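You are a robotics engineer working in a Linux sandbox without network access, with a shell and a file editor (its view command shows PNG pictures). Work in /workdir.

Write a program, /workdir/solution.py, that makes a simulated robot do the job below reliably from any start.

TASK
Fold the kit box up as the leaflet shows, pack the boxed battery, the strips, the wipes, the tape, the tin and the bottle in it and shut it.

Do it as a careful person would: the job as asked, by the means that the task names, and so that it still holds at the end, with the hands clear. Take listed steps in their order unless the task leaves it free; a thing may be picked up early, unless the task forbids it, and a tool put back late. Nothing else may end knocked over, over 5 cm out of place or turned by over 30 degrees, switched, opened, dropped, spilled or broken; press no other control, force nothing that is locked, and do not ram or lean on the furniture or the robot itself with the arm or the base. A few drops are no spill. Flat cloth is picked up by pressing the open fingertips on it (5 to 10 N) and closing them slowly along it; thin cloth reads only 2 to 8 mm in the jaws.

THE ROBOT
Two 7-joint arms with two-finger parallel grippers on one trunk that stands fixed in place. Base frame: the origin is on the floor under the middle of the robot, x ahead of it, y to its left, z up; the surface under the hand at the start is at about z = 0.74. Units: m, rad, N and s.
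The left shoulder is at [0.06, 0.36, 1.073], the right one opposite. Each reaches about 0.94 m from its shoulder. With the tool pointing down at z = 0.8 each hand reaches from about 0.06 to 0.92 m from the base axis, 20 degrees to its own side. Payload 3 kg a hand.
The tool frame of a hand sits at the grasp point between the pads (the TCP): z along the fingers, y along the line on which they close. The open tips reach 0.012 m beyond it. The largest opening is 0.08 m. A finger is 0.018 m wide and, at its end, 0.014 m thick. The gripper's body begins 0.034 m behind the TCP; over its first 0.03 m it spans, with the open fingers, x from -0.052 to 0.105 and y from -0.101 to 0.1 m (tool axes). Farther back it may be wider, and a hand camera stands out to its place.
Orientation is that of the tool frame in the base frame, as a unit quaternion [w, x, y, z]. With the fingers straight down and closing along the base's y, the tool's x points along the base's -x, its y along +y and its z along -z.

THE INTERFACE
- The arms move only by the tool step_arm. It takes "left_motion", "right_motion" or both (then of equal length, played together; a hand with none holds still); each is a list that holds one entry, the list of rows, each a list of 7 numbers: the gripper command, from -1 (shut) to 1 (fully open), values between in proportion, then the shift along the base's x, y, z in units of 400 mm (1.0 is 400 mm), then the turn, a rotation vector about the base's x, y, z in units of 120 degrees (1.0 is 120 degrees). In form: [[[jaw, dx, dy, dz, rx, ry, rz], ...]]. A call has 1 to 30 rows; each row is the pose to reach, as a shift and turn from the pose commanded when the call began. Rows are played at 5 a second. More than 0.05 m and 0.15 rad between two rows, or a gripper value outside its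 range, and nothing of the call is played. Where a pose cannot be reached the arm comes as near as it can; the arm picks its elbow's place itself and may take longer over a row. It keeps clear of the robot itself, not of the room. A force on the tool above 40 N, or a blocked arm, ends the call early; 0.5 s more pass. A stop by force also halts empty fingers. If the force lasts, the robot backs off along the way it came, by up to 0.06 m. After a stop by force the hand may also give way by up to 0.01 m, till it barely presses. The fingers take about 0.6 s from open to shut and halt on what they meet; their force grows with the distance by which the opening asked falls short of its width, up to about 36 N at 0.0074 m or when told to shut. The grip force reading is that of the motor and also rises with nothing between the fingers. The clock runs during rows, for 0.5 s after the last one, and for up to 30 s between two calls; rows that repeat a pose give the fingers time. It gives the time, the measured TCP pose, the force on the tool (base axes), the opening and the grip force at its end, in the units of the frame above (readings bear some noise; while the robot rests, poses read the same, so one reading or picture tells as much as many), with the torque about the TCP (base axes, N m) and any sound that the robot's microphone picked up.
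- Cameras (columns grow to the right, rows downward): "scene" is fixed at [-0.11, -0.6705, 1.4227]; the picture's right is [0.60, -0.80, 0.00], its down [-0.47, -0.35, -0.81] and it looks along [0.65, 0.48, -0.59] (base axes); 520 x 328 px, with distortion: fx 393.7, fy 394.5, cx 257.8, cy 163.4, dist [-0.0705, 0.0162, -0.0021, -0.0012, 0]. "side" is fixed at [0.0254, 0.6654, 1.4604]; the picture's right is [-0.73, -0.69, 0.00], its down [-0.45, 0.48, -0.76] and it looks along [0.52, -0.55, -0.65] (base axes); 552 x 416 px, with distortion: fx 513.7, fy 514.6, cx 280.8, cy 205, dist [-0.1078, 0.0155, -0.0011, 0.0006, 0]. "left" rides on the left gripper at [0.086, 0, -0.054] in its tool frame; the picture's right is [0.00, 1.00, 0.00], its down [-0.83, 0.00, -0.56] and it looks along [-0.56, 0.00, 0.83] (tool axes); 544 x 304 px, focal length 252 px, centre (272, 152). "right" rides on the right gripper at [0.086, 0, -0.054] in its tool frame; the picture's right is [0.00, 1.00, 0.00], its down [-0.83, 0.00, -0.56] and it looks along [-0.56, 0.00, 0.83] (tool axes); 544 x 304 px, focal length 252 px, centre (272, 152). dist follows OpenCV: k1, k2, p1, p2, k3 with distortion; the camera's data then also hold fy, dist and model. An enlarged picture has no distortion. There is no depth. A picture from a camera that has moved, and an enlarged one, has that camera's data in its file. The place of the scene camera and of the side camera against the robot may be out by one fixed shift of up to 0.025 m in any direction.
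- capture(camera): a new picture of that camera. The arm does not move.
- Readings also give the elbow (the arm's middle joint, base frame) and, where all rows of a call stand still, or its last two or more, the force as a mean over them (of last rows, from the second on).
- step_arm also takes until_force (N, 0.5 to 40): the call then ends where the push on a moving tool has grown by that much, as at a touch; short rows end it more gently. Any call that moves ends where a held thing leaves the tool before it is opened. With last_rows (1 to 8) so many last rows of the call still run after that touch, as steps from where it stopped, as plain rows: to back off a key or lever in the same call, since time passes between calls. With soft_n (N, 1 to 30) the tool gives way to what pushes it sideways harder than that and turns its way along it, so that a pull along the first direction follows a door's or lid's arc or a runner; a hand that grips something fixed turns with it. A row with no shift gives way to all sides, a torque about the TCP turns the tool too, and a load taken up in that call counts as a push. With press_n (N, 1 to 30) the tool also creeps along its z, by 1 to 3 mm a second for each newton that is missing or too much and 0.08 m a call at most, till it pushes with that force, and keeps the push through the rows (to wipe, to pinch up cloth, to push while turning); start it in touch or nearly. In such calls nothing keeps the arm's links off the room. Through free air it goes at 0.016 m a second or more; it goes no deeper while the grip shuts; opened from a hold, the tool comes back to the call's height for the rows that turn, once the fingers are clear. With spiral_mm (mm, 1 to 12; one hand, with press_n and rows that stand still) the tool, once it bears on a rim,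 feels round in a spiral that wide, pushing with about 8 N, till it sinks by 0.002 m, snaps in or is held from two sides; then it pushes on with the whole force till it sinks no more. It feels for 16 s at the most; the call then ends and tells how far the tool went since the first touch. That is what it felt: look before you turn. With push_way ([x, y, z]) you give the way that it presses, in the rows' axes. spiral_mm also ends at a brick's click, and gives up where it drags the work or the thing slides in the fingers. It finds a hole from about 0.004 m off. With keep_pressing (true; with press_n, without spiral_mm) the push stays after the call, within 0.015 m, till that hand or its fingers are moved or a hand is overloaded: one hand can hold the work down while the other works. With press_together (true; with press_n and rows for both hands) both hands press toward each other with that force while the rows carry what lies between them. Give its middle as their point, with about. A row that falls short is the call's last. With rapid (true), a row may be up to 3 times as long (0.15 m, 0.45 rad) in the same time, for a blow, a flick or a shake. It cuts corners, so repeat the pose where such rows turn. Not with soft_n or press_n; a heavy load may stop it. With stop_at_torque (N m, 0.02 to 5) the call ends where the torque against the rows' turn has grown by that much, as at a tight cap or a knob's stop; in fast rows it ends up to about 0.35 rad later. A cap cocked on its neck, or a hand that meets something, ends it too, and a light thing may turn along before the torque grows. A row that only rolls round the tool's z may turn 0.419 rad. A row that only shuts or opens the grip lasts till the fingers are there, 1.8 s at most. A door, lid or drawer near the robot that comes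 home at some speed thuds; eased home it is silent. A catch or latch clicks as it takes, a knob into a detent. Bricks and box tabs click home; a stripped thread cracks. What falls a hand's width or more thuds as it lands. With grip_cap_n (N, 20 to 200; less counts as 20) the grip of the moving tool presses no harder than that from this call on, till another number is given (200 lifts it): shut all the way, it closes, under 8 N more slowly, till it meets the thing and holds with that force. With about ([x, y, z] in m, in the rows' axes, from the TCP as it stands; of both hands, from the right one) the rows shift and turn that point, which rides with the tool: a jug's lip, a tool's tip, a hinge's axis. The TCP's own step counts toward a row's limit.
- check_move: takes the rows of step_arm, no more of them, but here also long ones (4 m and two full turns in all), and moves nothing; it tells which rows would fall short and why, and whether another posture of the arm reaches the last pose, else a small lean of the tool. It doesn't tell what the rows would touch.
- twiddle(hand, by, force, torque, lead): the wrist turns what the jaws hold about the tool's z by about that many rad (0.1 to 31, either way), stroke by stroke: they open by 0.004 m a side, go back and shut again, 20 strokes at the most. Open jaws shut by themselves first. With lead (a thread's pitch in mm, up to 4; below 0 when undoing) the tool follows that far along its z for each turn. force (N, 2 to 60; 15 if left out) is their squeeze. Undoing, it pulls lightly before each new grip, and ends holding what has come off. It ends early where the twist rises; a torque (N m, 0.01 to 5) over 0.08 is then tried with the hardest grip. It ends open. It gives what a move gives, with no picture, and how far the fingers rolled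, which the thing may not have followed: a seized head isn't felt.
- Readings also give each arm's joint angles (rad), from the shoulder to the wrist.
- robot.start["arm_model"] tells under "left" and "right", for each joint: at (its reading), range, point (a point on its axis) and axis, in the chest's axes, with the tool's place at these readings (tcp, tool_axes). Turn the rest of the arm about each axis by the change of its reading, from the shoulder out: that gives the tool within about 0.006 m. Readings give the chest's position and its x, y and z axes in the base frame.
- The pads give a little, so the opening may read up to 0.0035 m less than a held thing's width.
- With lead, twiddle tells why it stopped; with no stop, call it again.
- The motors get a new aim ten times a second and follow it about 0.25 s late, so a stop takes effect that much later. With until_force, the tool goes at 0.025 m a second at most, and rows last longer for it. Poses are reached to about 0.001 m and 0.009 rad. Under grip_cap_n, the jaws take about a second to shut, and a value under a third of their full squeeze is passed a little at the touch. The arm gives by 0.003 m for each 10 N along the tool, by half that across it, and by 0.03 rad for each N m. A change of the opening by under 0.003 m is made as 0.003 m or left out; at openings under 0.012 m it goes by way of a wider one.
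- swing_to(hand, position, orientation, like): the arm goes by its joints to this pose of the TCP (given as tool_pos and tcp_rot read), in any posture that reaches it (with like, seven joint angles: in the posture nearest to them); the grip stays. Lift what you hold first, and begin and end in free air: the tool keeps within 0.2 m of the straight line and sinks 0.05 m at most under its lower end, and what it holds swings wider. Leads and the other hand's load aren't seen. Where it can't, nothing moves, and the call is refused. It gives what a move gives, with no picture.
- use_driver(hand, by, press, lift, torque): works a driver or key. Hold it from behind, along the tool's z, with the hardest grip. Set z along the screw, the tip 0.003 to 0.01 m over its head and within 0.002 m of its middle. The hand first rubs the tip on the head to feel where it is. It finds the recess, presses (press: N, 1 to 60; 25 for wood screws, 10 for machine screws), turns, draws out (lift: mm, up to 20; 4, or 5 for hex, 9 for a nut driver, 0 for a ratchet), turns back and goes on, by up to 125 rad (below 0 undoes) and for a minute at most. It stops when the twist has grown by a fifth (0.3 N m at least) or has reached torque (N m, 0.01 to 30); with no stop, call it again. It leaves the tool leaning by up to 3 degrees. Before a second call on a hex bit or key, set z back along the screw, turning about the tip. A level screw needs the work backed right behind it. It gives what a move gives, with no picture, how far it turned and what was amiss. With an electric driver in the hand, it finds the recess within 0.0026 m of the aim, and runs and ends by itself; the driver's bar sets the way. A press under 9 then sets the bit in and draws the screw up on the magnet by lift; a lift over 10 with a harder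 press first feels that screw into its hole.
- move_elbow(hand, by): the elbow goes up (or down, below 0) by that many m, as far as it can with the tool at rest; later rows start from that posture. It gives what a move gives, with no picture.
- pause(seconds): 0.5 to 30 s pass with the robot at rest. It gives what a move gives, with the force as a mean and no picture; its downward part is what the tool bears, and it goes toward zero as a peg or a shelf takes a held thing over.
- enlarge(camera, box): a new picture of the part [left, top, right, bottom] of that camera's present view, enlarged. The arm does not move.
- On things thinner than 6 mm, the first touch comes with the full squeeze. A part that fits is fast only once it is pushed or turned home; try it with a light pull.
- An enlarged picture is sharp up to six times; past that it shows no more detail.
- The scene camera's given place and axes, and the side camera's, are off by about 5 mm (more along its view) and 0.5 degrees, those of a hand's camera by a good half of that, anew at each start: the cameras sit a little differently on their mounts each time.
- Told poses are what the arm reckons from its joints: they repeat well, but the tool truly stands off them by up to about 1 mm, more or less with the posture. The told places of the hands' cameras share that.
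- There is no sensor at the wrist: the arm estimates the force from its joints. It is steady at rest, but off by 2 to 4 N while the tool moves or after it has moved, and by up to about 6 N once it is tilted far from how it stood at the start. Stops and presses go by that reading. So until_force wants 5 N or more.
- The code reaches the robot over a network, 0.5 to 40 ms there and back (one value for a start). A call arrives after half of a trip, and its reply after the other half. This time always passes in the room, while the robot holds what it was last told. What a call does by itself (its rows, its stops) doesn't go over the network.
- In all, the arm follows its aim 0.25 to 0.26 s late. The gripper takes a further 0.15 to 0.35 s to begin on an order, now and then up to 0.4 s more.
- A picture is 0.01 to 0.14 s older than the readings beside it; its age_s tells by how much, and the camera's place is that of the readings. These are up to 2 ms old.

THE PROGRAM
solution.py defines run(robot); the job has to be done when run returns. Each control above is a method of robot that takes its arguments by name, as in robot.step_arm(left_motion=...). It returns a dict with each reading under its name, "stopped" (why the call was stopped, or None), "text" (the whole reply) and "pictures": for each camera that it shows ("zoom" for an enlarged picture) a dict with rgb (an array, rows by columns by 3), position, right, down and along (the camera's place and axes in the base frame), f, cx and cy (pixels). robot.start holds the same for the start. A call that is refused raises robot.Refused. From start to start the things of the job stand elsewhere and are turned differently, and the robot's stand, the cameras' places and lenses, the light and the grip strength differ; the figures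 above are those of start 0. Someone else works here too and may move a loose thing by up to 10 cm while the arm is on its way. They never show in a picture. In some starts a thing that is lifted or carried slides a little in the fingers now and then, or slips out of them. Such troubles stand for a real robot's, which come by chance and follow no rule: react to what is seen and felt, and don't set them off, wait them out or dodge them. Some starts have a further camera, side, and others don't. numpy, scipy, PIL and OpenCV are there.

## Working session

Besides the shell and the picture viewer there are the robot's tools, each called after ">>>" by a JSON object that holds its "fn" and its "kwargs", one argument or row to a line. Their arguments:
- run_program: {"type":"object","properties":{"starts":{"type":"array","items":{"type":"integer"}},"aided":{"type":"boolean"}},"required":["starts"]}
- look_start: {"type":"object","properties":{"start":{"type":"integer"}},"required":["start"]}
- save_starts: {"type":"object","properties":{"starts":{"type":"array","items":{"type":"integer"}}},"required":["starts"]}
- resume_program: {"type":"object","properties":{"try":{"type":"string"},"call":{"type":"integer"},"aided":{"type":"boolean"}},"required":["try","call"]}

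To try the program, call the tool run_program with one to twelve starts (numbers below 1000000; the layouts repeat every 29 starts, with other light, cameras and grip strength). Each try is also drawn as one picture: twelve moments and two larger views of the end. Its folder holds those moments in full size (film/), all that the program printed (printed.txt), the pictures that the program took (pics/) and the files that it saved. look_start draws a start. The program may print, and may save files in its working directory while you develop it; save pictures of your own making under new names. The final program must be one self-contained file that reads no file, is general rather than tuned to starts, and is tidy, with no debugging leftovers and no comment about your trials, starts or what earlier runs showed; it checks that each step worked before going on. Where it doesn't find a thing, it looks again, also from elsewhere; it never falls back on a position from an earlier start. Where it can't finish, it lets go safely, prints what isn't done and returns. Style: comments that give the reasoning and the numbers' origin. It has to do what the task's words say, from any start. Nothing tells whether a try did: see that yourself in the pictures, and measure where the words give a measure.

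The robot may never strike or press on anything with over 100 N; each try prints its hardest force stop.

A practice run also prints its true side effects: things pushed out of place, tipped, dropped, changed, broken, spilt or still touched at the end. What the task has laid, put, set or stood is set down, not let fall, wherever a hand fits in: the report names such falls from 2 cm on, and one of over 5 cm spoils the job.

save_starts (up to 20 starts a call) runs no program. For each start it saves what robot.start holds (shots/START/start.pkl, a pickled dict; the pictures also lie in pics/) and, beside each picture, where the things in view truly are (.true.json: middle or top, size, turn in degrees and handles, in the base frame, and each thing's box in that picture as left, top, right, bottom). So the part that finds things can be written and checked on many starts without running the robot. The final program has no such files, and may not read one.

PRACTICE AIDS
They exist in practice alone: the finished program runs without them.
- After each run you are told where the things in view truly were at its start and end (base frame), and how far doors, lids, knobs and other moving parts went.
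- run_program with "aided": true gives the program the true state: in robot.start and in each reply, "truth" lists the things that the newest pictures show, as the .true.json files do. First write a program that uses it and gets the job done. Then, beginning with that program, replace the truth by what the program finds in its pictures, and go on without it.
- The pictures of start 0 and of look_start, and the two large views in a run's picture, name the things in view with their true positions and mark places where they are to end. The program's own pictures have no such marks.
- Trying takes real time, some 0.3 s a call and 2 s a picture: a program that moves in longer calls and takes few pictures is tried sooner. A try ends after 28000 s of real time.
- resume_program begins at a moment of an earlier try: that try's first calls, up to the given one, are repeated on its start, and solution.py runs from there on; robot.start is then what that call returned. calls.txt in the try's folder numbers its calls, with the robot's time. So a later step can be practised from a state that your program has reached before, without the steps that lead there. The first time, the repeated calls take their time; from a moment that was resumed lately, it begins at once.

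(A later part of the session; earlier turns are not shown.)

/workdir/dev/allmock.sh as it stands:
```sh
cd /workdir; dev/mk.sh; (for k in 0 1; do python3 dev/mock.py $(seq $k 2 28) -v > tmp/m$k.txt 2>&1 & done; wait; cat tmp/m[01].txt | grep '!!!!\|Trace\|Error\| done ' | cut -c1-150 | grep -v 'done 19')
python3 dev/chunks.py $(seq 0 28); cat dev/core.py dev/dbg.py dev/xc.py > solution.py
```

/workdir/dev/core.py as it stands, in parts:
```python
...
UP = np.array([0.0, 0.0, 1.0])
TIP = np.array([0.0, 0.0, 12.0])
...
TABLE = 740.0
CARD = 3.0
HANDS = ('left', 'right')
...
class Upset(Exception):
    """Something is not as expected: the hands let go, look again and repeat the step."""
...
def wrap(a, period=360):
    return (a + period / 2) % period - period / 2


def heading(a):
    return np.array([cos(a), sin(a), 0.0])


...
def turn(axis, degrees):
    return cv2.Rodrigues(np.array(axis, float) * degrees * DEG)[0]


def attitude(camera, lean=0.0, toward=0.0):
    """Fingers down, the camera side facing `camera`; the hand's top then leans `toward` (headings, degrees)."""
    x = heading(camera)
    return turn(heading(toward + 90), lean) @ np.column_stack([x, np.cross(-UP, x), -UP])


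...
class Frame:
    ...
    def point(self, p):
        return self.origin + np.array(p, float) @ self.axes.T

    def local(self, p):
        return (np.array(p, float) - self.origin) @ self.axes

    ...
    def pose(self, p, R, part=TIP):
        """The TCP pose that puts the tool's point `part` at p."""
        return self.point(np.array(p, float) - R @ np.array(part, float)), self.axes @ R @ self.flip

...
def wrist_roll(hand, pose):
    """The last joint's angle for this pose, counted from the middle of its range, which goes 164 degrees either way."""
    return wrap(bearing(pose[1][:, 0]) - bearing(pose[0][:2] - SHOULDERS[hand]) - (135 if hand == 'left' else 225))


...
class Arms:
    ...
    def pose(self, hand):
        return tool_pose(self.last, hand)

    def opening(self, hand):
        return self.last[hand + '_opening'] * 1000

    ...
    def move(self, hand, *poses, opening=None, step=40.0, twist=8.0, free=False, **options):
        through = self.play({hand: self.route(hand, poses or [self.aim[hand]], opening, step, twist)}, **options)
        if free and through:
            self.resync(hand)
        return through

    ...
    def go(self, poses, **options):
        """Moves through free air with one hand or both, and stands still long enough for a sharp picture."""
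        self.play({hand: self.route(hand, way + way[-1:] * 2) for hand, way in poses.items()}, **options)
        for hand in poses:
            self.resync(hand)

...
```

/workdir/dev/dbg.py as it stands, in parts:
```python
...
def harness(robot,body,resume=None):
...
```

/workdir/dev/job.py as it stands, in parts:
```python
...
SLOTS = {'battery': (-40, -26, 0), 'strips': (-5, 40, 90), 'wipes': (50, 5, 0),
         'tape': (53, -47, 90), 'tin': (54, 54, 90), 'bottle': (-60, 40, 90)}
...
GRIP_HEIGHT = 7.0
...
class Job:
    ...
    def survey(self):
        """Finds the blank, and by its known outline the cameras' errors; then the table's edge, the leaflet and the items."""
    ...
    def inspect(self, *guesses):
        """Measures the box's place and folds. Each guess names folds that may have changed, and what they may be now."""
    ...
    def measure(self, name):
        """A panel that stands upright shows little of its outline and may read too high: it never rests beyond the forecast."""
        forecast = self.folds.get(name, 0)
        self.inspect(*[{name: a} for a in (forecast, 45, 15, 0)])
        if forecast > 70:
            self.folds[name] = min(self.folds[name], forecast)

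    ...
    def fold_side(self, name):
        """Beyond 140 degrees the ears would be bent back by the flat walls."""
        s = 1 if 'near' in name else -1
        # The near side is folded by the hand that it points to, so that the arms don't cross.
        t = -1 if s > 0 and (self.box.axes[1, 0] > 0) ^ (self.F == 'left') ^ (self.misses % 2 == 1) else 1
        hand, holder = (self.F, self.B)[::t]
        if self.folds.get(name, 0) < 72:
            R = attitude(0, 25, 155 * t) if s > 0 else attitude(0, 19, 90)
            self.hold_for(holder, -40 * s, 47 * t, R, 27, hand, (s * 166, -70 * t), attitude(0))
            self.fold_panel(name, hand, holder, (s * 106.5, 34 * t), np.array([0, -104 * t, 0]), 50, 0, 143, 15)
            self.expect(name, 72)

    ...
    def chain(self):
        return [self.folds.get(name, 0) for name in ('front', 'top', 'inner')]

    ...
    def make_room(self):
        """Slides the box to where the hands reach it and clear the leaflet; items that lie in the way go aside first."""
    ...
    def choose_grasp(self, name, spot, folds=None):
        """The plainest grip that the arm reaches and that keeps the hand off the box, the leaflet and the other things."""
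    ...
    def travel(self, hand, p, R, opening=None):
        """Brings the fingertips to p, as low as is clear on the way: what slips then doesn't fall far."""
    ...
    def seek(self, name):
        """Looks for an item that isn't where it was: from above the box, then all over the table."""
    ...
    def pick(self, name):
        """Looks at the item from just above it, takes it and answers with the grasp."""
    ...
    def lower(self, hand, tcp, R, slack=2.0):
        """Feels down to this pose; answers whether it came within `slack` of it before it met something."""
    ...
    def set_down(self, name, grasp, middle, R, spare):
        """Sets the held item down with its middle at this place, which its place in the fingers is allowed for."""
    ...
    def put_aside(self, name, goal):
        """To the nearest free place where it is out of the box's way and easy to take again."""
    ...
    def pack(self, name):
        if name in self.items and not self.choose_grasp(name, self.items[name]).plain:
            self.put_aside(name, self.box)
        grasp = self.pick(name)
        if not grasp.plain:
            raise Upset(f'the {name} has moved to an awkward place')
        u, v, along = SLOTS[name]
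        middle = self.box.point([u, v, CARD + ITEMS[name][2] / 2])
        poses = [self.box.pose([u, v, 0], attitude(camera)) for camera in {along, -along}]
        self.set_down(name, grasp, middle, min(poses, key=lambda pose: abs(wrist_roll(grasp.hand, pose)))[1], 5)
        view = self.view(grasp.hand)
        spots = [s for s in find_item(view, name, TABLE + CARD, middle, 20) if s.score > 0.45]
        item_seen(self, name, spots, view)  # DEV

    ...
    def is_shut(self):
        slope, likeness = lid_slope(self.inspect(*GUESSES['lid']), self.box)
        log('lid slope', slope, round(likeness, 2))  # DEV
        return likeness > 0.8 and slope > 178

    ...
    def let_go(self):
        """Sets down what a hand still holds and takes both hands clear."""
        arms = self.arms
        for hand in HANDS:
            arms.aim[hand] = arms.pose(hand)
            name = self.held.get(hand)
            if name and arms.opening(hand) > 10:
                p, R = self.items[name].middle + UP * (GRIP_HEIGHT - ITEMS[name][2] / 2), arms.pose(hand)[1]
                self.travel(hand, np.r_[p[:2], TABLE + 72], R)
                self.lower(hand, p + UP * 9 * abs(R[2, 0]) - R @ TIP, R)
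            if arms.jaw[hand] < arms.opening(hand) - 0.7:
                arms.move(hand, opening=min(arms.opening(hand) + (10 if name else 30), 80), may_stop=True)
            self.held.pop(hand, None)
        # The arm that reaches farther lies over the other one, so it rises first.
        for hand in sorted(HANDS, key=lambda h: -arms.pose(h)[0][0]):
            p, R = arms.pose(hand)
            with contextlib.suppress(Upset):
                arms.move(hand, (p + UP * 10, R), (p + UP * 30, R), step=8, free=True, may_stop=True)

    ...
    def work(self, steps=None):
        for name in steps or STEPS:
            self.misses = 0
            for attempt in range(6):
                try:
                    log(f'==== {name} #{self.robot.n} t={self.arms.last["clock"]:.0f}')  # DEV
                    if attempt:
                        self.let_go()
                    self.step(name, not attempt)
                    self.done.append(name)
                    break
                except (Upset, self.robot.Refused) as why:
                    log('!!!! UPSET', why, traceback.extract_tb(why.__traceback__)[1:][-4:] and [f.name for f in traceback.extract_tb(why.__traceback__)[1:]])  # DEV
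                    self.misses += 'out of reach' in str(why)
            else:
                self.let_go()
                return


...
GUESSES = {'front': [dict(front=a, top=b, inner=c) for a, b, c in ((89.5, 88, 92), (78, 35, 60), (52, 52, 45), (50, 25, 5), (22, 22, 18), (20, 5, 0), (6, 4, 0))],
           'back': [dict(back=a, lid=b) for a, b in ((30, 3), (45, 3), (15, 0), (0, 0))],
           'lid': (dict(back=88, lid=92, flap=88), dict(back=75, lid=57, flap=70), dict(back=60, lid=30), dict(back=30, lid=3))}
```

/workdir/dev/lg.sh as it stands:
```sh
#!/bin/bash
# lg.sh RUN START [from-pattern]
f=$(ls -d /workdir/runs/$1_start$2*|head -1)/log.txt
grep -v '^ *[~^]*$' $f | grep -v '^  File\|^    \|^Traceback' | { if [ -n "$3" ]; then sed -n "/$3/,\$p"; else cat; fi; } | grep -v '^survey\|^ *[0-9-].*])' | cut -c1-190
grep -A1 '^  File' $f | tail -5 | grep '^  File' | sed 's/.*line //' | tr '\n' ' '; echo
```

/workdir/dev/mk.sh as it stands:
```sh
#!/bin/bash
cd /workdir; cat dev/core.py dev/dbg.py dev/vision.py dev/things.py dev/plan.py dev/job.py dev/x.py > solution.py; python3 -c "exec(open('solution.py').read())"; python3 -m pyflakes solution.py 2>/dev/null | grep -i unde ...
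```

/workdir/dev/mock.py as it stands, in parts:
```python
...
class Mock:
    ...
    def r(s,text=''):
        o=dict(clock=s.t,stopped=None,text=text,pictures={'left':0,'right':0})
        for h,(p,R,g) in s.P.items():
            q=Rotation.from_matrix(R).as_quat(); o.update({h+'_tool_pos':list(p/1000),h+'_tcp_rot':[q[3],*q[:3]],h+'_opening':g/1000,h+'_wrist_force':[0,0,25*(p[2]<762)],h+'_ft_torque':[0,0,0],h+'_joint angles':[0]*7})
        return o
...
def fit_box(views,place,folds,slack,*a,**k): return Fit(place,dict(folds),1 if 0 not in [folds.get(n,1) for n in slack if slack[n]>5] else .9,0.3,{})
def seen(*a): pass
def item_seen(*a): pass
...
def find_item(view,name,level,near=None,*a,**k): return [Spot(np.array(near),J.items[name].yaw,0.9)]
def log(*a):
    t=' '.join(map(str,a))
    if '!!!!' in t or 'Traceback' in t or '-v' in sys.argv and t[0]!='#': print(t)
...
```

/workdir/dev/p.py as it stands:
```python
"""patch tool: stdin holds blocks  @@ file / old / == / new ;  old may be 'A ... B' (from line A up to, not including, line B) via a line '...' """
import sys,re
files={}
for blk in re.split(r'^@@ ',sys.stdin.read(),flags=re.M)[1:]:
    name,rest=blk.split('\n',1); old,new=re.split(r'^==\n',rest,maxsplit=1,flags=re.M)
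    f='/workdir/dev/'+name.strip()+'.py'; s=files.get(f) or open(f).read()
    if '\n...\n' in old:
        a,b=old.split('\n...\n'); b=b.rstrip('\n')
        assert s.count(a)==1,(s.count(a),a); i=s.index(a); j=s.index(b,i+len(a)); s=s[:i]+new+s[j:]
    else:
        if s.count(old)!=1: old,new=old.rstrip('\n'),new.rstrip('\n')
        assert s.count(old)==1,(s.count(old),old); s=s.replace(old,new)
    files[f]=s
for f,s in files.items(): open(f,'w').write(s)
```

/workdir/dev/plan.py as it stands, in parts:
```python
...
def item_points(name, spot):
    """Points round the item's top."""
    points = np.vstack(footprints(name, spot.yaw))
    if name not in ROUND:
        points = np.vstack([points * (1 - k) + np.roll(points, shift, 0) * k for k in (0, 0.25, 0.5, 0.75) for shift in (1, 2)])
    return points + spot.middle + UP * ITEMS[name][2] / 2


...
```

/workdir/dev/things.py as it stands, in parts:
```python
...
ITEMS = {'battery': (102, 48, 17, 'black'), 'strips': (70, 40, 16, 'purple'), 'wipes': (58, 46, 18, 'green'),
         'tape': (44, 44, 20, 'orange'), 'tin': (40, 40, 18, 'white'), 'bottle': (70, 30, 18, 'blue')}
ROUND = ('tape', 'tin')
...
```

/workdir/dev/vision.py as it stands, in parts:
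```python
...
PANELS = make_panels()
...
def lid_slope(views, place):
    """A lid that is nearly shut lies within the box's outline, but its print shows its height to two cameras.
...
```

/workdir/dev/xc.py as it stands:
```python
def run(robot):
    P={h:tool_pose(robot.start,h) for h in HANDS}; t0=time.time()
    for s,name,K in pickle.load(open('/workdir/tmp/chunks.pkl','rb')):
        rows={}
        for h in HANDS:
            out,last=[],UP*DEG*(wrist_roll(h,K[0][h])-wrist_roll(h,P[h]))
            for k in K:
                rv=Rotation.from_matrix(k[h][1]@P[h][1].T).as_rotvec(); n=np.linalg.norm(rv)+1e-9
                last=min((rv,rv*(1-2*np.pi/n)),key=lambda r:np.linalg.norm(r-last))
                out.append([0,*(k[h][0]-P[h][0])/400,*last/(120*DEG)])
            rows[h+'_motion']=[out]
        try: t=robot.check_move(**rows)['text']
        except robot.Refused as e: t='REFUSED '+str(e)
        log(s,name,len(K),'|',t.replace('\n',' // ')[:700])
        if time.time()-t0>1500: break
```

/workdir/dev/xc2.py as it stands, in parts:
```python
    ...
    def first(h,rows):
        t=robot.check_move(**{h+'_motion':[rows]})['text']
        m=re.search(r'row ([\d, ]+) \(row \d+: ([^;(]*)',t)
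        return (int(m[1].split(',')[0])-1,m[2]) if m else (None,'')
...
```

```bash
cd /workdir && dev/lg.sh 065 80 'rolled' | grep -v 'check share 0.9\|check share 1\|^plan' | cut -c1-170
```

```text
#198 rolled: t=355 l(-0.0,-77.6,12.8) F(3,4,3) op26.1 off(1,-1,0d,tilt0) inner=58 front=90 top=98
#205 inspect share 0.99 +-0.4 moved [0.4, -1.5],0.4 err [-0.3, -0.2],0.2 front=50/51 top=44/57 inner=47/32
#208 check share 0.86 +-0.7 moved [-0.3, 1.0],0.1 err [-0.6, 0.9],0.3
#213 check share 0.76 +-1.0 moved [-0.2, 0.9],-0.1 err [-0.9, 1.8],0.3
#215 flattened: t=381 l(0.3,-167.1,11.1) F(-1,1,2) op0.0 off(1,-2,-0d,tilt0) inner=14 top=-1 front=0 LFe=85 RFe=86
#220 inspect share 0.99 +-0.5 moved [0.5, -2.2],0.1 err [-0.3, -0.4],0.4 front=13/13 top=22/15 inner=17/24
#228 check share 0.89 +-1.0 moved [-0.2, -1.6],-0.2 err [-1.2, -1.4],0.1
#231 engaged 8.0: t=404 l(0.7,-178.8,41.4) F(1,0,2) op0.0 off(1,1,-0d,tilt0) inner=28 top=22 front=13
#232 roll 70: t=405 l(0.5,-167.3,54.1) F(1,1,0) op0.0 off(1,1,-0d,tilt0) top=25 front=20
#233 roll 90: t=407 l(0.1,-152.0,74.2) F(1,-0,0) op0.0 off(1,1,-0d,tilt0) top=26 front=30
#234 roll 110: t=409 l(0.2,-132.6,86.0) F(0,2,1) op21.8 off(1,1,-0d,tilt1) inner=34 top=35 front=44
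#235 roll 130: t=410 l(0.3,-121.5,84.9) F(-1,-1,3) op49.5 off(1,1,-0d,tilt1) inner=36 top=42 front=57
#236 roll 150: t=412 l(0.6,-97.8,82.3) F(1,-0,2) op49.8 off(1,1,-0d,tilt0) inner=31 top=27 front=24
#238 roll 168: t=414 l(0.1,-89.6,79.8) F(-0,1,0) op49.8 off(1,1,-0d,tilt0) Ls=80 Rs=81
#239 roll 186: t=416 l(0.2,-84.8,72.8) F(0,1,-1) op49.8 off(1,1,-0d,tilt0) 
#240 roll 204: t=417 l(-0.3,-83.3,66.1) F(2,0,1) op49.8 off(1,1,-0d,tilt0) 
#241 roll 222: t=418 l(0.3,-86.9,58.5) F(-0,1,2) op49.8 off(1,1,-0d,tilt0) 
#242 rolled: t=425 l(0.4,-79.4,12.7) F(1,1,1) op26.4 off(1,1,-0d,tilt0) front=11 top=24
#243 squeezing: t=428 l(-0.1,-85.8,12.0) F(0,1,-0) op8.9 off(1,1,-0d,tilt0) top=22 inner=29
#244 down: t=430 l(-0.1,-85.9,2.8) F(1,-1,10) op8.9 off(1,1,-0d,tilt0) front=1
#245 rocked: t=433 l(-0.8,-85.2,3.0) F(6,-0,30) op8.9 off(1,1,-0d,tilt0) 
#246 eased: t=435 l(-1.0,-85.2,3.0) F(6,1,30) op10.2 off(1,1,-0d,tilt0) 
#248 squeezing: t=439 l(-0.6,-85.8,7.8) F(-0,2,2) op7.9 off(1,1,-0d,tilt0) front=10 top=18 inner=28
#249 down: t=442 l(-0.5,-86.2,2.9) F(6,-1,22) op8.3 off(1,1,-0d,tilt0) front=0
#250 rocked: t=445 l(-1.3,-85.3,2.6) F(8,-3,31) op7.9 off(1,1,-0d,tilt0) 
#251 eased: t=447 l(-1.5,-85.0,2.6) F(7,-2,30) op11.2 off(1,1,-0d,tilt0) 
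#253 squeezing: t=451 l(0.1,-85.9,7.9) F(-0,2,1) op7.9 off(1,1,-0d,tilt0) front=11
#254 down: t=453 l(-0.1,-86.4,2.6) F(8,-1,22) op8.3 off(1,1,-0d,tilt0) front=0
#255 rocked: t=457 l(-0.8,-85.6,2.5) F(8,-2,28) op7.9 off(1,1,-0d,tilt0) 
#256 eased: t=459 l(-1.1,-85.3,2.5) F(8,-2,28) op10.9 
#258 squeezing: t=463 l(-0.1,-85.5,7.8) F(1,2,0) op7.9 front=11 top=17
#259 down: t=465 l(0.1,-86.2,2.8) F(8,-4,21) op8.3 front=0
#260 rocked: t=468 l(-0.9,-84.8,2.7) F(8,1,29) op8.3 
#261 eased: t=470 l(-1.3,-84.6,2.7) F(8,0,31) op10.9 
#267 inspect share 0.98 +-0.5 moved [0.7, -5.0],0.3 err [-0.4, -0.4],0.4 top=24/17 inner=19/27
<run_path>.Upset: the tabs are not in their slots
1748, in step 1359, in fold_front 
```

```bash
cd /workdir
python3 dev/p.py <<'E'
@@ job
    def flatten_front(self):
...
    def roll_front(self):
==
@@ job
        if self.chain()[0] < 70 and sum(self.chain()[1:]) > 55:
            self.flatten_front()
            self.inspect(*GUESSES['front'][1:])
==
@@ job
        """Beyond 140 degrees the ears would be bent back by the flat walls."""
==
        """A side has to rest upright: if it leans out, its ears stand too high for the inner wall to pass over them."""
@@ job
np.array([0, -104 * t, 0]), 50, 0, 143, 15)
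==
np.array([0, -104 * t, 0]), 50, 0, 155, 15)
@@ job
turn([0, 1, 0], su * 4), self.folds.get(name, 0)
==
turn([0, 1, 0], su * 3), self.folds.get(name, 0)
@@ job
    def pack(self, name):
...
    # ------------------------------------------------------------ shutting
==
    def in_place(self, name):
        """Within the room that the other items leave it; after three tries, anywhere on the tray's floor will do."""
        spot, (u, v, along) = self.items[name], SLOTS[name]
        if self.attempt > 2:
            return (abs(self.box.local(item_points(name, spot))[:, :2]) < (103, 87)).all() and spot.middle[2] < TABLE + 18
        askew = abs(wrap(spot.yaw - self.box.yaw - along, 180)) * (name not in ROUND)
        return np.linalg.norm(self.box.local(spot.middle)[:2] - (u, v)) < 8 and askew < 8

    def pack(self, name):
        if name not in self.items:
            self.seek(name)
        if self.in_place(name):
            return
        if not self.choose_grasp(name, self.items[name]).plain:
            self.put_aside(name, self.box)
        grasp = self.pick(name)
        if not grasp.plain:
            raise Upset(f'the {name} has moved to an awkward place')
        u, v, along = SLOTS[name]
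        middle = self.box.point([u, v, CARD + ITEMS[name][2] / 2])
        poses = [self.box.pose([u, v, 0], attitude(camera)) for camera in {along, -along}]
        self.set_down(name, grasp, middle, min(poses, key=lambda pose: abs(wrist_roll(grasp.hand, pose)))[1], 5)
        view = self.view(grasp.hand)
        spots = [s for s in find_item(view, name, TABLE + CARD, middle, 20) if s.score > 0.55]
        item_seen(self, name, spots, view)  # DEV
        self.items[name] = spots[0] if spots else self.items[name]
        if not self.in_place(name):
            raise Upset(f'the {name} is not in its place')

    def count_items(self):
        """A last look into the tray. What isn't seen there is sought on the table, and has to be packed again."""
        views = self.inspect()
        for name in ITEMS:
            spots = [s for view in views for s in find_item(view, name, TABLE + CARD, self.items[name].middle, 20) if s.score > 0.4]
            log('count', name, [round(s.score, 2) for s in spots])  # DEV
            if not spots:
                with contextlib.suppress(Upset):
                    self.seek(name)
            if not (abs(self.box.local(self.items[name].middle)[:2]) < (106, 89)).all():
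                self.done.remove(name)

@@ job
    def let_go(self):
...
STEPS = (
==
    def let_go(self):
        """Sets down what a hand still holds and takes both hands clear."""
        arms = self.arms
        for hand in HANDS:
            arms.aim[hand] = arms.pose(hand)
            name = self.held.get(hand)
            if name and arms.opening(hand) > 10:
                p, R = self.items[name].middle + UP * (GRIP_HEIGHT - ITEMS[name][2] / 2), arms.pose(hand)[1]
                self.travel(hand, np.r_[p[:2], TABLE + 72], R)
                self.lower(hand, p + UP * 9 * abs(R[2, 0]) - R @ TIP, R)
            elif name:
                del self.items[name]
            if arms.jaw[hand] < arms.opening(hand) - 0.7:
                arms.move(hand, opening=min(arms.opening(hand) + (10 if name else 30), 80), may_stop=True)
            self.held.pop(hand, None)
        # The arm that reaches farther lies over the other one, so it rises first.
        for hand in sorted(HANDS, key=lambda h: -arms.pose(h)[0][0]):
            p, R = arms.pose(hand)
            with contextlib.suppress(Upset):
                arms.move(hand, (p + UP * 10, R), (p + UP * 30, R), step=8, free=True, may_stop=True)

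    def step(self, name):
        """Does one step. After an upset, it first looks at what has come of the last attempt."""
        if name == 'survey':
            return self.survey()
        if self.attempt and name == 'lid' and self.is_shut():
            return
        if self.attempt and name in PANELS and name not in GUESSES:
            self.measure(name)
        elif self.attempt and name != 'lid':
            self.inspect(*GUESSES.get(name, ()))
        if name not in ITEMS or name == 'battery' or self.attempt:
            self.make_room()
        if name in ITEMS:
            self.pack(name)
        elif name.endswith(('side', 'ear', 'wing')):
            {'side': self.fold_side, 'ear': self.fold_ear, 'wing': self.fold_wing}[name.split()[-1]](name)
        else:
            {'front': self.fold_front, 'flap': self.fold_flap, 'back': self.fold_back, 'count': self.count_items, 'lid': self.shut}[name]()

    def work(self):
        """Goes through the steps in their order, with six attempts at each."""
        attempts = collections.Counter()
        while len(self.done) < len(STEPS):
            name = next(name for name in STEPS if name not in self.done)
            self.attempt = attempts[name]
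            attempts[name] += 1
            try:
                log(f'==== {name} #{self.robot.n} t={self.arms.last["clock"]:.0f}')  # DEV
                if self.attempt:
                    self.let_go()
                self.step(name)
                self.done.append(name)
                self.misses = 0
            except (Upset, self.robot.Refused, ValueError) as why:
                log('!!!! UPSET', repr(why)[:110], [f.name for f in traceback.extract_tb(why.__traceback__)[2:]])  # DEV
                self.misses += 'out of reach' in str(why)
                if self.attempt >= 5:
                    return self.give_up(why)

    def give_up(self, why):
        with contextlib.suppress(Upset, self.robot.Refused):
            self.let_go()
        with contextlib.suppress(Upset, self.robot.Refused):
            self.arms.go({hand: [(np.r_[p[:2], max(p[2], TABLE + 260)], R)] for hand, (p, R) in self.arms.aim.items()})
        print(f'Stopped because {why}. Not done:', ', '.join(name for name in STEPS if name not in self.done))


@@ job
'back', *ITEMS, 'lid')
==
'back', *ITEMS, 'count', 'lid')
@@ job
        self.misses = 0

    # ------------------------------------------------------------ looking
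==
        self.attempt = self.misses = 0

    # ------------------------------------------------------------ looking
@@ job
                ways[hand] = [(np.r_[q[:2], max(q[2], 1060)], Q), (np.array(p, float), attitude(*angles), opening)]
==
                # Each new attempt looks from a little elsewhere.
                p = p + heading(100 * self.attempt) * 35 * (self.attempt > 0)
                ways[hand] = [(np.r_[q[:2], max(q[2], 1060)], Q), (p, attitude(*angles), opening)]
@@ job
            if spot:
                self.items[name] = spot
==
            if spot:
                in_tray = (abs(self.box.local(spot.middle)[:2]) < (106, 89)).all()
                self.items[name] = spot._replace(middle=spot.middle + UP * CARD * in_tray)
@@ core
        if abs(joints[2]) > 1.3:
            self.last = self.robot.swing_to(hand=hand, position=self.last[hand + '_tool_pos'], orientation=self.last[hand + '_tcp_rot'],
                                            like=[0.6, -0.3, 0, joints[3], 0, 1.0, 0.6])
            self.aim[hand] = self.pose(hand)
==
        if abs(joints[2]) > 1.3:
            with contextlib.suppress(self.robot.Refused):
                self.last = self.robot.swing_to(hand=hand, position=self.last[hand + '_tool_pos'], orientation=self.last[hand + '_tcp_rot'],
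                                                like=[0.6, -0.3, 0, joints[3], 0, 1.0, 0.6])
                log('   unwound', hand, np.round(joints, 1), np.round(self.last[hand + '_joint angles'], 1))  # DEV
                self.aim[hand] = self.pose(hand)
E
cat > dev/x.py <<'E'
def body(j):
    j.work()
def run(robot): harness(robot,body)
E
cp dev/x.py dev/xw.py
sed -i 's/^def seen(\*a): pass/def seen(*a): pass\ndef lid_slope(*a): return 180,1/; s/done 19/done 20/' dev/mock.py dev/allmock.sh
dev/mk.sh; python3 dev/mock.py 0 4 22
```

```text
01:15:26
0 done 20 of 20 t=719 calls 343 cpu 7
4 done 20 of 20 t=715 calls 341 cpu 7
22 done 20 of 20 t=755 calls 364 cpu 8
```

>>> {"fn": "run_program", "kwargs": {
  "starts": [87,89,91,97],
  "aided": true
}}

```text
start 87: the program ran to its end; ended at 288 s after 195 calls; force stops 3, the hardest at 40 N; side effects: none; picture: runs/066_start87/film.png
truly, at the start (base frame, m): kit box middle [0.446, -0.032, 0.741], turned -158.0 degrees; boxed battery middle [0.569, 0.376, 0.748], turned -137.0 degrees; kit box inside top [0.446, -0.034, 0.743], turned -158.0 degrees; strips middle [0.537, -0.457, 0.748], turned -13.0 degrees; wipes middle [0.529, 0.225, 0.749], turned -56.0 degrees; tape middle [0.355, -0.427, 0.75], turned -60.0 degrees; tin middle [0.647, 0.205, 0.749], turned 153.0 degrees; bottle middle [0.628, -0.455, 0.749], turned -126.0 degrees; kit box left front ear middle [0.524, 0.124, 0.741], turned to -0.0 degrees (shut 90.0, open 0.0); kit box left side middle [0.568, 0.018, 0.741], turned to 0.0 degrees (shut 90.0, open 0.0); kit box lid flap middle [0.569, -0.336, 0.741], turned to 0.0 degrees (shut 90.0, open 0.0); kit box front wall middle [0.403, 0.074, 0.741], turned to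 -0.0 degrees (shut 90.0, open 0.0); kit box left back ear middle [0.61, -0.088, 0.741], turned to 0.0 degrees (shut 90.0, open 0.0); kit box lid middle [0.53, -0.239, 0.741], turned to 0.0 degrees (shut 90.0, open 0.0); kit box wall top middle [0.392, 0.1, 0.741], turned to -0.0 degrees (shut 90.0, open 0.0); box leaflet middle [0.778, -0.107, 0.873], turned -89.0 degrees
truly, at the end (base frame, m): kit box middle [0.46, 0.097, 0.742], turned -180.0 degrees; boxed battery middle [0.569, 0.376, 0.748], turned -137.0 degrees; kit box inside top [0.46, 0.095, 0.743], turned -180.0 degrees; strips middle [0.537, -0.457, 0.748], turned -13.0 degrees; wipes middle [0.61, 0.3, 0.749], turned 0.0 degrees; tape middle [0.355, -0.427, 0.75], turned -60.0 degrees; tin middle [0.647, 0.205, 0.749], turned 153.0 degrees; bottle middle [0.628, -0.455, 0.749], turned -126.0 degrees; kit box right front ear middle [0.339, 0.21, 0.764], turned to -17.7 degrees (shut 90.0, open 0.0); kit box right side middle [0.348, 0.096, 0.766], turned to 76.9 degrees (shut 90.0, open 0.0); kit box right lid wing middle [0.339, -0.13, 0.742], turned to 0.1 degrees (shut 90.0, open 0.0); kit box right back ear middle [0.338, -0.015, 0.764], turned to -22.9 degrees (shut 90.0, open 0.0); kit box front wall middle [0.459, 0.211, 0.742], turned to 0.6 degrees (shut 90.0, open 0.0); kit box lid middle [0.461, -0.127, 0.741], turned to 0.8 degrees (shut 90.0, open 0.0); kit box wall top middle [0.459, 0.239, 0.742], turned to -0.0 degrees (shut 90.0, open 0.0); kit box inner wall middle [0.459, 0.267, 0.742], turned to -0.0 degrees (shut 90.0, open 0.0)
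truly, parts that move: kit box left front ear turns from 90 (shut) to 0 (open) degrees: -0 at the start, -26 to 0.4 on the way, -10.3 at the end; kit box left side turns from 90 (shut) to 0 (open) degrees: 0 at the start, 0 to 145.6 on the way, 84.9 at the end; kit box lid flap turns from 90 (shut) to 0 (open) degrees: 0 at the start, 0 to 0.1 on the way, 0.1 at the end; kit box front wall turns from 90 (shut) to 0 (open) degrees: -0 at the start, -0 to 0.6 on the way, 0.6 at the end; kit box left back ear turns from 90 (shut) to 0 (open) degrees: 0 at the start, -10.3 to 0.2 on the way, -10.3 at the end; kit box lid turns from 90 (shut) to 0 (open) degrees: 0 at the start, -0.1 to 0.8 on the way, 0.8 at the end; kit box wall top turns from 90 (shut) to 0 (open) degrees: -0 at the start, -0 to -0 on the way, -0 at the end; kit box right lid wing turns from 90 (shut) to 0 (open) degrees: 0 at the start, 0 to 0.1 on the way, 0.1 at the end
Stopped because the box is not seen as it should be. Not done: near front ear, far front ear, near back ear, far back ear, front, flap, near wing, far wing, back, battery, strips, wipes, tape, tin, bottle, count, lid

start 89: the program ran to its end; ended at 871 s after 482 calls; force stops 1, the hardest at 40 N; side effects: none; picture: runs/066_start89/film.png
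truly, at the start (base frame, m): kit box middle [0.479, -0.077, 0.741], turned 162.0 degrees; boxed battery middle [0.479, 0.267, 0.748], turned -157.0 degrees; kit box inside top [0.478, -0.078, 0.743], turned 162.0 degrees; strips middle [0.676, -0.276, 0.748], turned 69.0 degrees; wipes middle [0.599, 0.196, 0.749], turned -37.0 degrees; tape middle [0.763, -0.325, 0.75], turned 142.0 degrees; tin middle [0.589, 0.323, 0.749], turned -177.0 degrees; bottle middle [0.476, -0.521, 0.749], turned 172.0 degrees; kit box left lid wing middle [0.524, -0.33, 0.741], turned to 0.0 degrees (shut 90.0, open 0.0); kit box left back ear middle [0.568, -0.226, 0.741], turned to 0.0 degrees (shut 90.0, open 0.0); kit box inner wall middle [0.532, 0.085, 0.741], turned to -0.0 degrees (shut 90.0, open 0.0); kit box wall top middle [0.523, 0.059, 0.741], turned to -0.0 degrees (shut 90.0, open 0.0); kit box front wall middle [0.514, 0.032, 0.741], turned to -0.0 degrees (shut 90.0, open 0.0); kit box lid middle [0.409, -0.289, 0.741], turned to 0.0 degrees (shut 90.0, open 0.0); kit box right front ear middle [0.389, 0.073, 0.741], turned to -0.0 degrees (shut 90.0, open 0.0); kit box back wall middle [0.443, -0.185, 0.741], turned to -0.0 degrees (shut 90.0, open 0.0)
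truly, at the end (base frame, m): kit box middle [0.489, -0.029, 0.741], turned -170.0 degrees; boxed battery middle [0.522, 0.004, 0.751], turned -170.0 degrees; kit box inside top [0.489, -0.031, 0.743], turned -170.0 degrees; strips middle [0.502, -0.069, 0.751], turned 100.0 degrees; wipes middle [0.439, -0.043, 0.752], turned 10.0 degrees; kit box wall top middle [0.473, 0.055, 0.792], turned to 89.9 degrees (shut 90.0, open 0.0); kit box right front ear middle [0.397, 0.042, 0.767], turned to 89.6 degrees (shut 90.0, open 0.0); kit box lid flap middle [0.475, 0.047, 0.773], turned to 87.8 degrees (shut 90.0, open 0.0); kit box front wall middle [0.473, 0.059, 0.767], turned to 89.4 degrees (shut 90.0, open 0.0); kit box right lid wing middle [0.389, -0.051, 0.773], turned to 90.0 degrees (shut 90.0, open 0.0); kit box inner wall middle [0.474, 0.051, 0.767], turned to 89.2 degrees (shut 90.0, open 0.0); kit box lid middle [0.49, -0.037, 0.793], turned to 91.7 degrees (shut 90.0, open 0.0); kit box right side middle [0.383, -0.048, 0.767], turned to 89.3 degrees (shut 90.0, open 0.0); kit box right back ear middle [0.426, -0.128, 0.767], turned to 89.4 degrees (shut 90.0, open 0.0); kit box back wall middle [0.504, -0.118, 0.767], turned to 87.4 degrees (shut 90.0, open 0.0); kit box left front ear middle [0.55, 0.069, 0.767], turned to 89.6 degrees (shut 90.0, open 0.0)
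truly, parts that move: kit box left lid wing turns from 90 (shut) to 0 (open) degrees: 0 at the start, 0 to 160.2 on the way, 92 at the end; kit box left back ear turns from 90 (shut) to 0 (open) degrees: 0 at the start, -9.6 to 149.2 on the way, 89.6 at the end; kit box inner wall turns from 90 (shut) to 0 (open) degrees: -0 at the start, -0.5 to 111.5 on the way, 89.2 at the end; kit box wall top turns from 90 (shut) to 0 (open) degrees: -0 at the start, -0.9 to 97.8 on the way, 89.9 at the end; kit box front wall turns from 90 (shut) to 0 (open) degrees: -0 at the start, -0 to 90.7 on the way, 89.4 at the end; kit box lid turns from 90 (shut) to 0 (open) degrees: 0 at the start, -0.1 to 91.7 on the way, 91.7 at the end; kit box right front ear turns from 90 (shut) to 0 (open) degrees: -0 at the start, -38.7 to 149.7 on the way, 89.6 at the end; kit box back wall turns from 90 (shut) to 0 (open) degrees: -0 at the start, -0.5 to 90.5 on the way, 87.4 at the end

start 91: the program ran to its end; ended at 1102 s after 595 calls; force stops 2, the hardest at 52 N; side effects: none; picture: runs/066_start91/film.png
truly, at the start (base frame, m): kit box middle [0.655, 0.051, 0.741], turned 32.0 degrees; boxed battery middle [0.612, 0.437, 0.748], turned -43.0 degrees; kit box inside top [0.654, 0.052, 0.743], turned 32.0 degrees; strips middle [0.799, -0.278, 0.748], turned -91.0 degrees; wipes middle [0.73, 0.357, 0.749], turned -114.0 degrees; tape middle [0.611, -0.301, 0.75], turned 176.0 degrees; tin middle [0.819, 0.348, 0.749], turned -170.0 degrees; bottle middle [0.569, -0.4, 0.749], turned 76.0 degrees; kit box lid middle [0.538, 0.241, 0.741], turned to -0.0 degrees (shut 90.0, open 0.0); kit box back wall middle [0.595, 0.148, 0.741], turned to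 -0.0 degrees (shut 90.0, open 0.0); kit box right lid wing middle [0.64, 0.308, 0.741], turned to 0.0 degrees (shut 90.0, open 0.0); kit box lid flap middle [0.484, 0.33, 0.741], turned to 0.0 degrees (shut 90.0, open 0.0); kit box left lid wing middle [0.433, 0.181, 0.741], turned to 0.0 degrees (shut 90.0, open 0.0); kit box right back ear middle [0.708, 0.217, 0.741], turned to 0.0 degrees (shut 90.0, open 0.0); kit box left back ear middle [0.483, 0.079, 0.741], turned to 0.0 degrees (shut 90.0, open 0.0); kit box left front ear middle [0.603, -0.116, 0.741], turned to -0.0 degrees (shut 90.0, open 0.0)
truly, at the end (base frame, m): kit box middle [0.605, -0.063, 0.741], turned -2.0 degrees; boxed battery middle [0.645, -0.093, 0.751], turned -3.0 degrees; kit box inside top [0.605, -0.062, 0.743], turned -2.0 degrees; strips middle [0.61, -0.023, 0.751], turned -93.0 degrees; wipes middle [0.554, -0.057, 0.752], turned 178.0 degrees; tape middle [0.551, -0.11, 0.753], turned -96.0 degrees; tin middle [0.552, -0.007, 0.752], turned 98.0 degrees; bottle middle [0.666, -0.025, 0.752], turned 88.0 degrees; kit box lid flap middle [0.614, 0.197, 0.882], turned to 63.9 degrees (shut 90.0, open 0.0); kit box left lid wing middle [0.509, 0.132, 0.824], turned to 89.1 degrees (shut 90.0, open 0.0); kit box lid middle [0.612, 0.138, 0.807], turned to 27.6 degrees (shut 90.0, open 0.0); kit box wall top middle [0.602, -0.149, 0.792], turned to 89.8 degrees (shut 90.0, open 0.0); kit box left front ear middle [0.524, -0.147, 0.767], turned to 89.6 degrees (shut 90.0, open 0.0); kit box front wall middle [0.601, -0.153, 0.767], turned to 89.4 degrees (shut 90.0, open 0.0); kit box inner wall middle [0.602, -0.146, 0.767], turned to 89.4 degrees (shut 90.0, open 0.0); kit box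 left side middle [0.498, -0.06, 0.767], turned to 89.2 degrees (shut 90.0, open 0.0)
truly, parts that move: kit box lid turns from 90 (shut) to 0 (open) degrees: -0 at the start, -1.3 to 71.4 on the way, 27.6 at the end; kit box back wall turns from 90 (shut) to 0 (open) degrees: -0 at the start, -0.3 to 16.3 on the way, 15.5 at the end; kit box right lid wing turns from 90 (shut) to 0 (open) degrees: 0 at the start, 0 to 159.3 on the way, 93.5 at the end; kit box lid flap turns from 90 (shut) to 0 (open) degrees: 0 at the start, 0 to 128.3 on the way, 63.9 at the end; kit box left lid wing turns from 90 (shut) to 0 (open) degrees: 0 at the start, -0.3 to 165.6 on the way, 89.1 at the end; kit box right back ear turns from 90 (shut) to 0 (open) degrees: 0 at the start, -5.6 to 150.5 on the way, 88.5 at the end; kit box left back ear turns from 90 (shut) to 0 (open) degrees: 0 at the start, -15.2 to 149.9 on the way, 88.3 at the end; kit box left front ear turns from 90 (shut) to 0 (open) degrees: -0 at the start, -34.3 to 150.8 on the way, 89.6 at the end
Stopped because the lid has not stayed shut. Not done: lid

start 97: the program ran to its end; ended at 219 s after 143 calls; force stops 0; side effects: none; picture: runs/066_start97/film.png
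truly, at the start (base frame, m): kit box middle [0.471, -0.076, 0.741], turned -174.0 degrees; kit box inside top [0.471, -0.078, 0.743], turned -174.0 degrees; strips middle [0.426, -0.597, 0.748], turned 134.0 degrees; wipes middle [0.453, 0.233, 0.749], turned 148.0 degrees; tape middle [0.448, -0.504, 0.75], turned -108.0 degrees; tin middle [0.605, 0.198, 0.749], turned 109.0 degrees; bottle middle [0.571, -0.525, 0.749], turned -150.0 degrees; kit box left front ear middle [0.589, 0.053, 0.741], turned to -0.0 degrees (shut 90.0, open 0.0); kit box right lid wing middle [0.375, -0.315, 0.741], turned to 0.0 degrees (shut 90.0, open 0.0); kit box wall top middle [0.455, 0.066, 0.741], turned to -0.0 degrees (shut 90.0, open 0.0); kit box front wall middle [0.458, 0.037, 0.741], turned to -0.0 degrees (shut 90.0, open 0.0); kit box inner wall middle [0.452, 0.093, 0.741], turned to -0.0 degrees (shut 90.0, open 0.0); kit box lid middle [0.495, -0.298, 0.741], turned to 0.0 degrees (shut 90.0, open 0.0); kit box lid flap middle [0.507, -0.402, 0.741], turned to 0.0 degrees (shut 90.0, open 0.0); kit box left side middle [0.601, -0.062, 0.741], turned to 0.0 degrees (shut 90.0, open 0.0); kit box right back ear middle [0.352, -0.204, 0.741], turned to 0.0 degrees (shut 90.0, open 0.0)
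truly, at the end (base frame, m): kit box middle [0.46, -0.103, 0.741], turned -174.0 degrees; boxed battery middle [0.339, 0.248, 0.748], turned 20.0 degrees; kit box inside top [0.46, -0.105, 0.743], turned -174.0 degrees; strips middle [0.426, -0.597, 0.748], turned 134.0 degrees; wipes middle [0.453, 0.233, 0.749], turned 148.0 degrees; tape middle [0.448, -0.504, 0.75], turned -108.0 degrees; tin middle [0.605, 0.198, 0.749], turned 109.0 degrees; bottle middle [0.571, -0.525, 0.749], turned -150.0 degrees; box leaflet middle [0.786, -0.123, 0.873], turned -76.0 degrees; kit box right side middle [0.351, -0.115, 0.767], turned to 83.5 degrees (shut 90.0, open 0.0); kit box right back ear middle [0.355, -0.228, 0.765], turned to -16.5 degrees (shut 90.0, open 0.0); kit box left side middle [0.59, -0.089, 0.742], turned to 0.1 degrees (shut 90.0, open 0.0); kit box back wall middle [0.472, -0.217, 0.742], turned to 0.1 degrees (shut 90.0, open 0.0); kit box left back ear middle [0.603, -0.202, 0.742], turned to 0.1 degrees (shut 90.0, open 0.0); kit box left front ear middle [0.578, 0.025, 0.742], turned to 0.1 degrees (shut 90.0, open 0.0); kit box right front ear middle [0.33, -0.003, 0.765], turned to -16.5 degrees (shut 90.0, open 0.0)
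truly, parts that move: kit box left front ear turns from 90 (shut) to 0 (open) degrees: -0 at the start, -0 to 0.1 on the way, 0.1 at the end; kit box right lid wing turns from 90 (shut) to 0 (open) degrees: 0 at the start, 0 to 0.1 on the way, 0.1 at the end; kit box wall top turns from 90 (shut) to 0 (open) degrees: -0 at the start, -0 to -0 on the way, -0 at the end; kit box front wall turns from 90 (shut) to 0 (open) degrees: -0 at the start, -0 to 0.1 on the way, 0 at the end; kit box inner wall turns from 90 (shut) to 0 (open) degrees: -0 at the start, -0 to -0 on the way, -0 at the end; kit box lid turns from 90 (shut) to 0 (open) degrees: 0 at the start, -0.1 to 0 on the way, -0.1 at the end; kit box lid flap turns from 90 (shut) to 0 (open) degrees: 0 at the start, 0 to 0 on the way, 0 at the end; kit box left side turns from 90 (shut) to 0 (open) degrees: 0 at the start, 0 to 0.1 on the way, 0.1 at the end
Stopped because out of reach. Not done: far side, near front ear, far front ear, near back ear, far back ear, front, flap, near wing, far wing, back, battery, strips, wipes, tape, tin, bottle, count, lid
```

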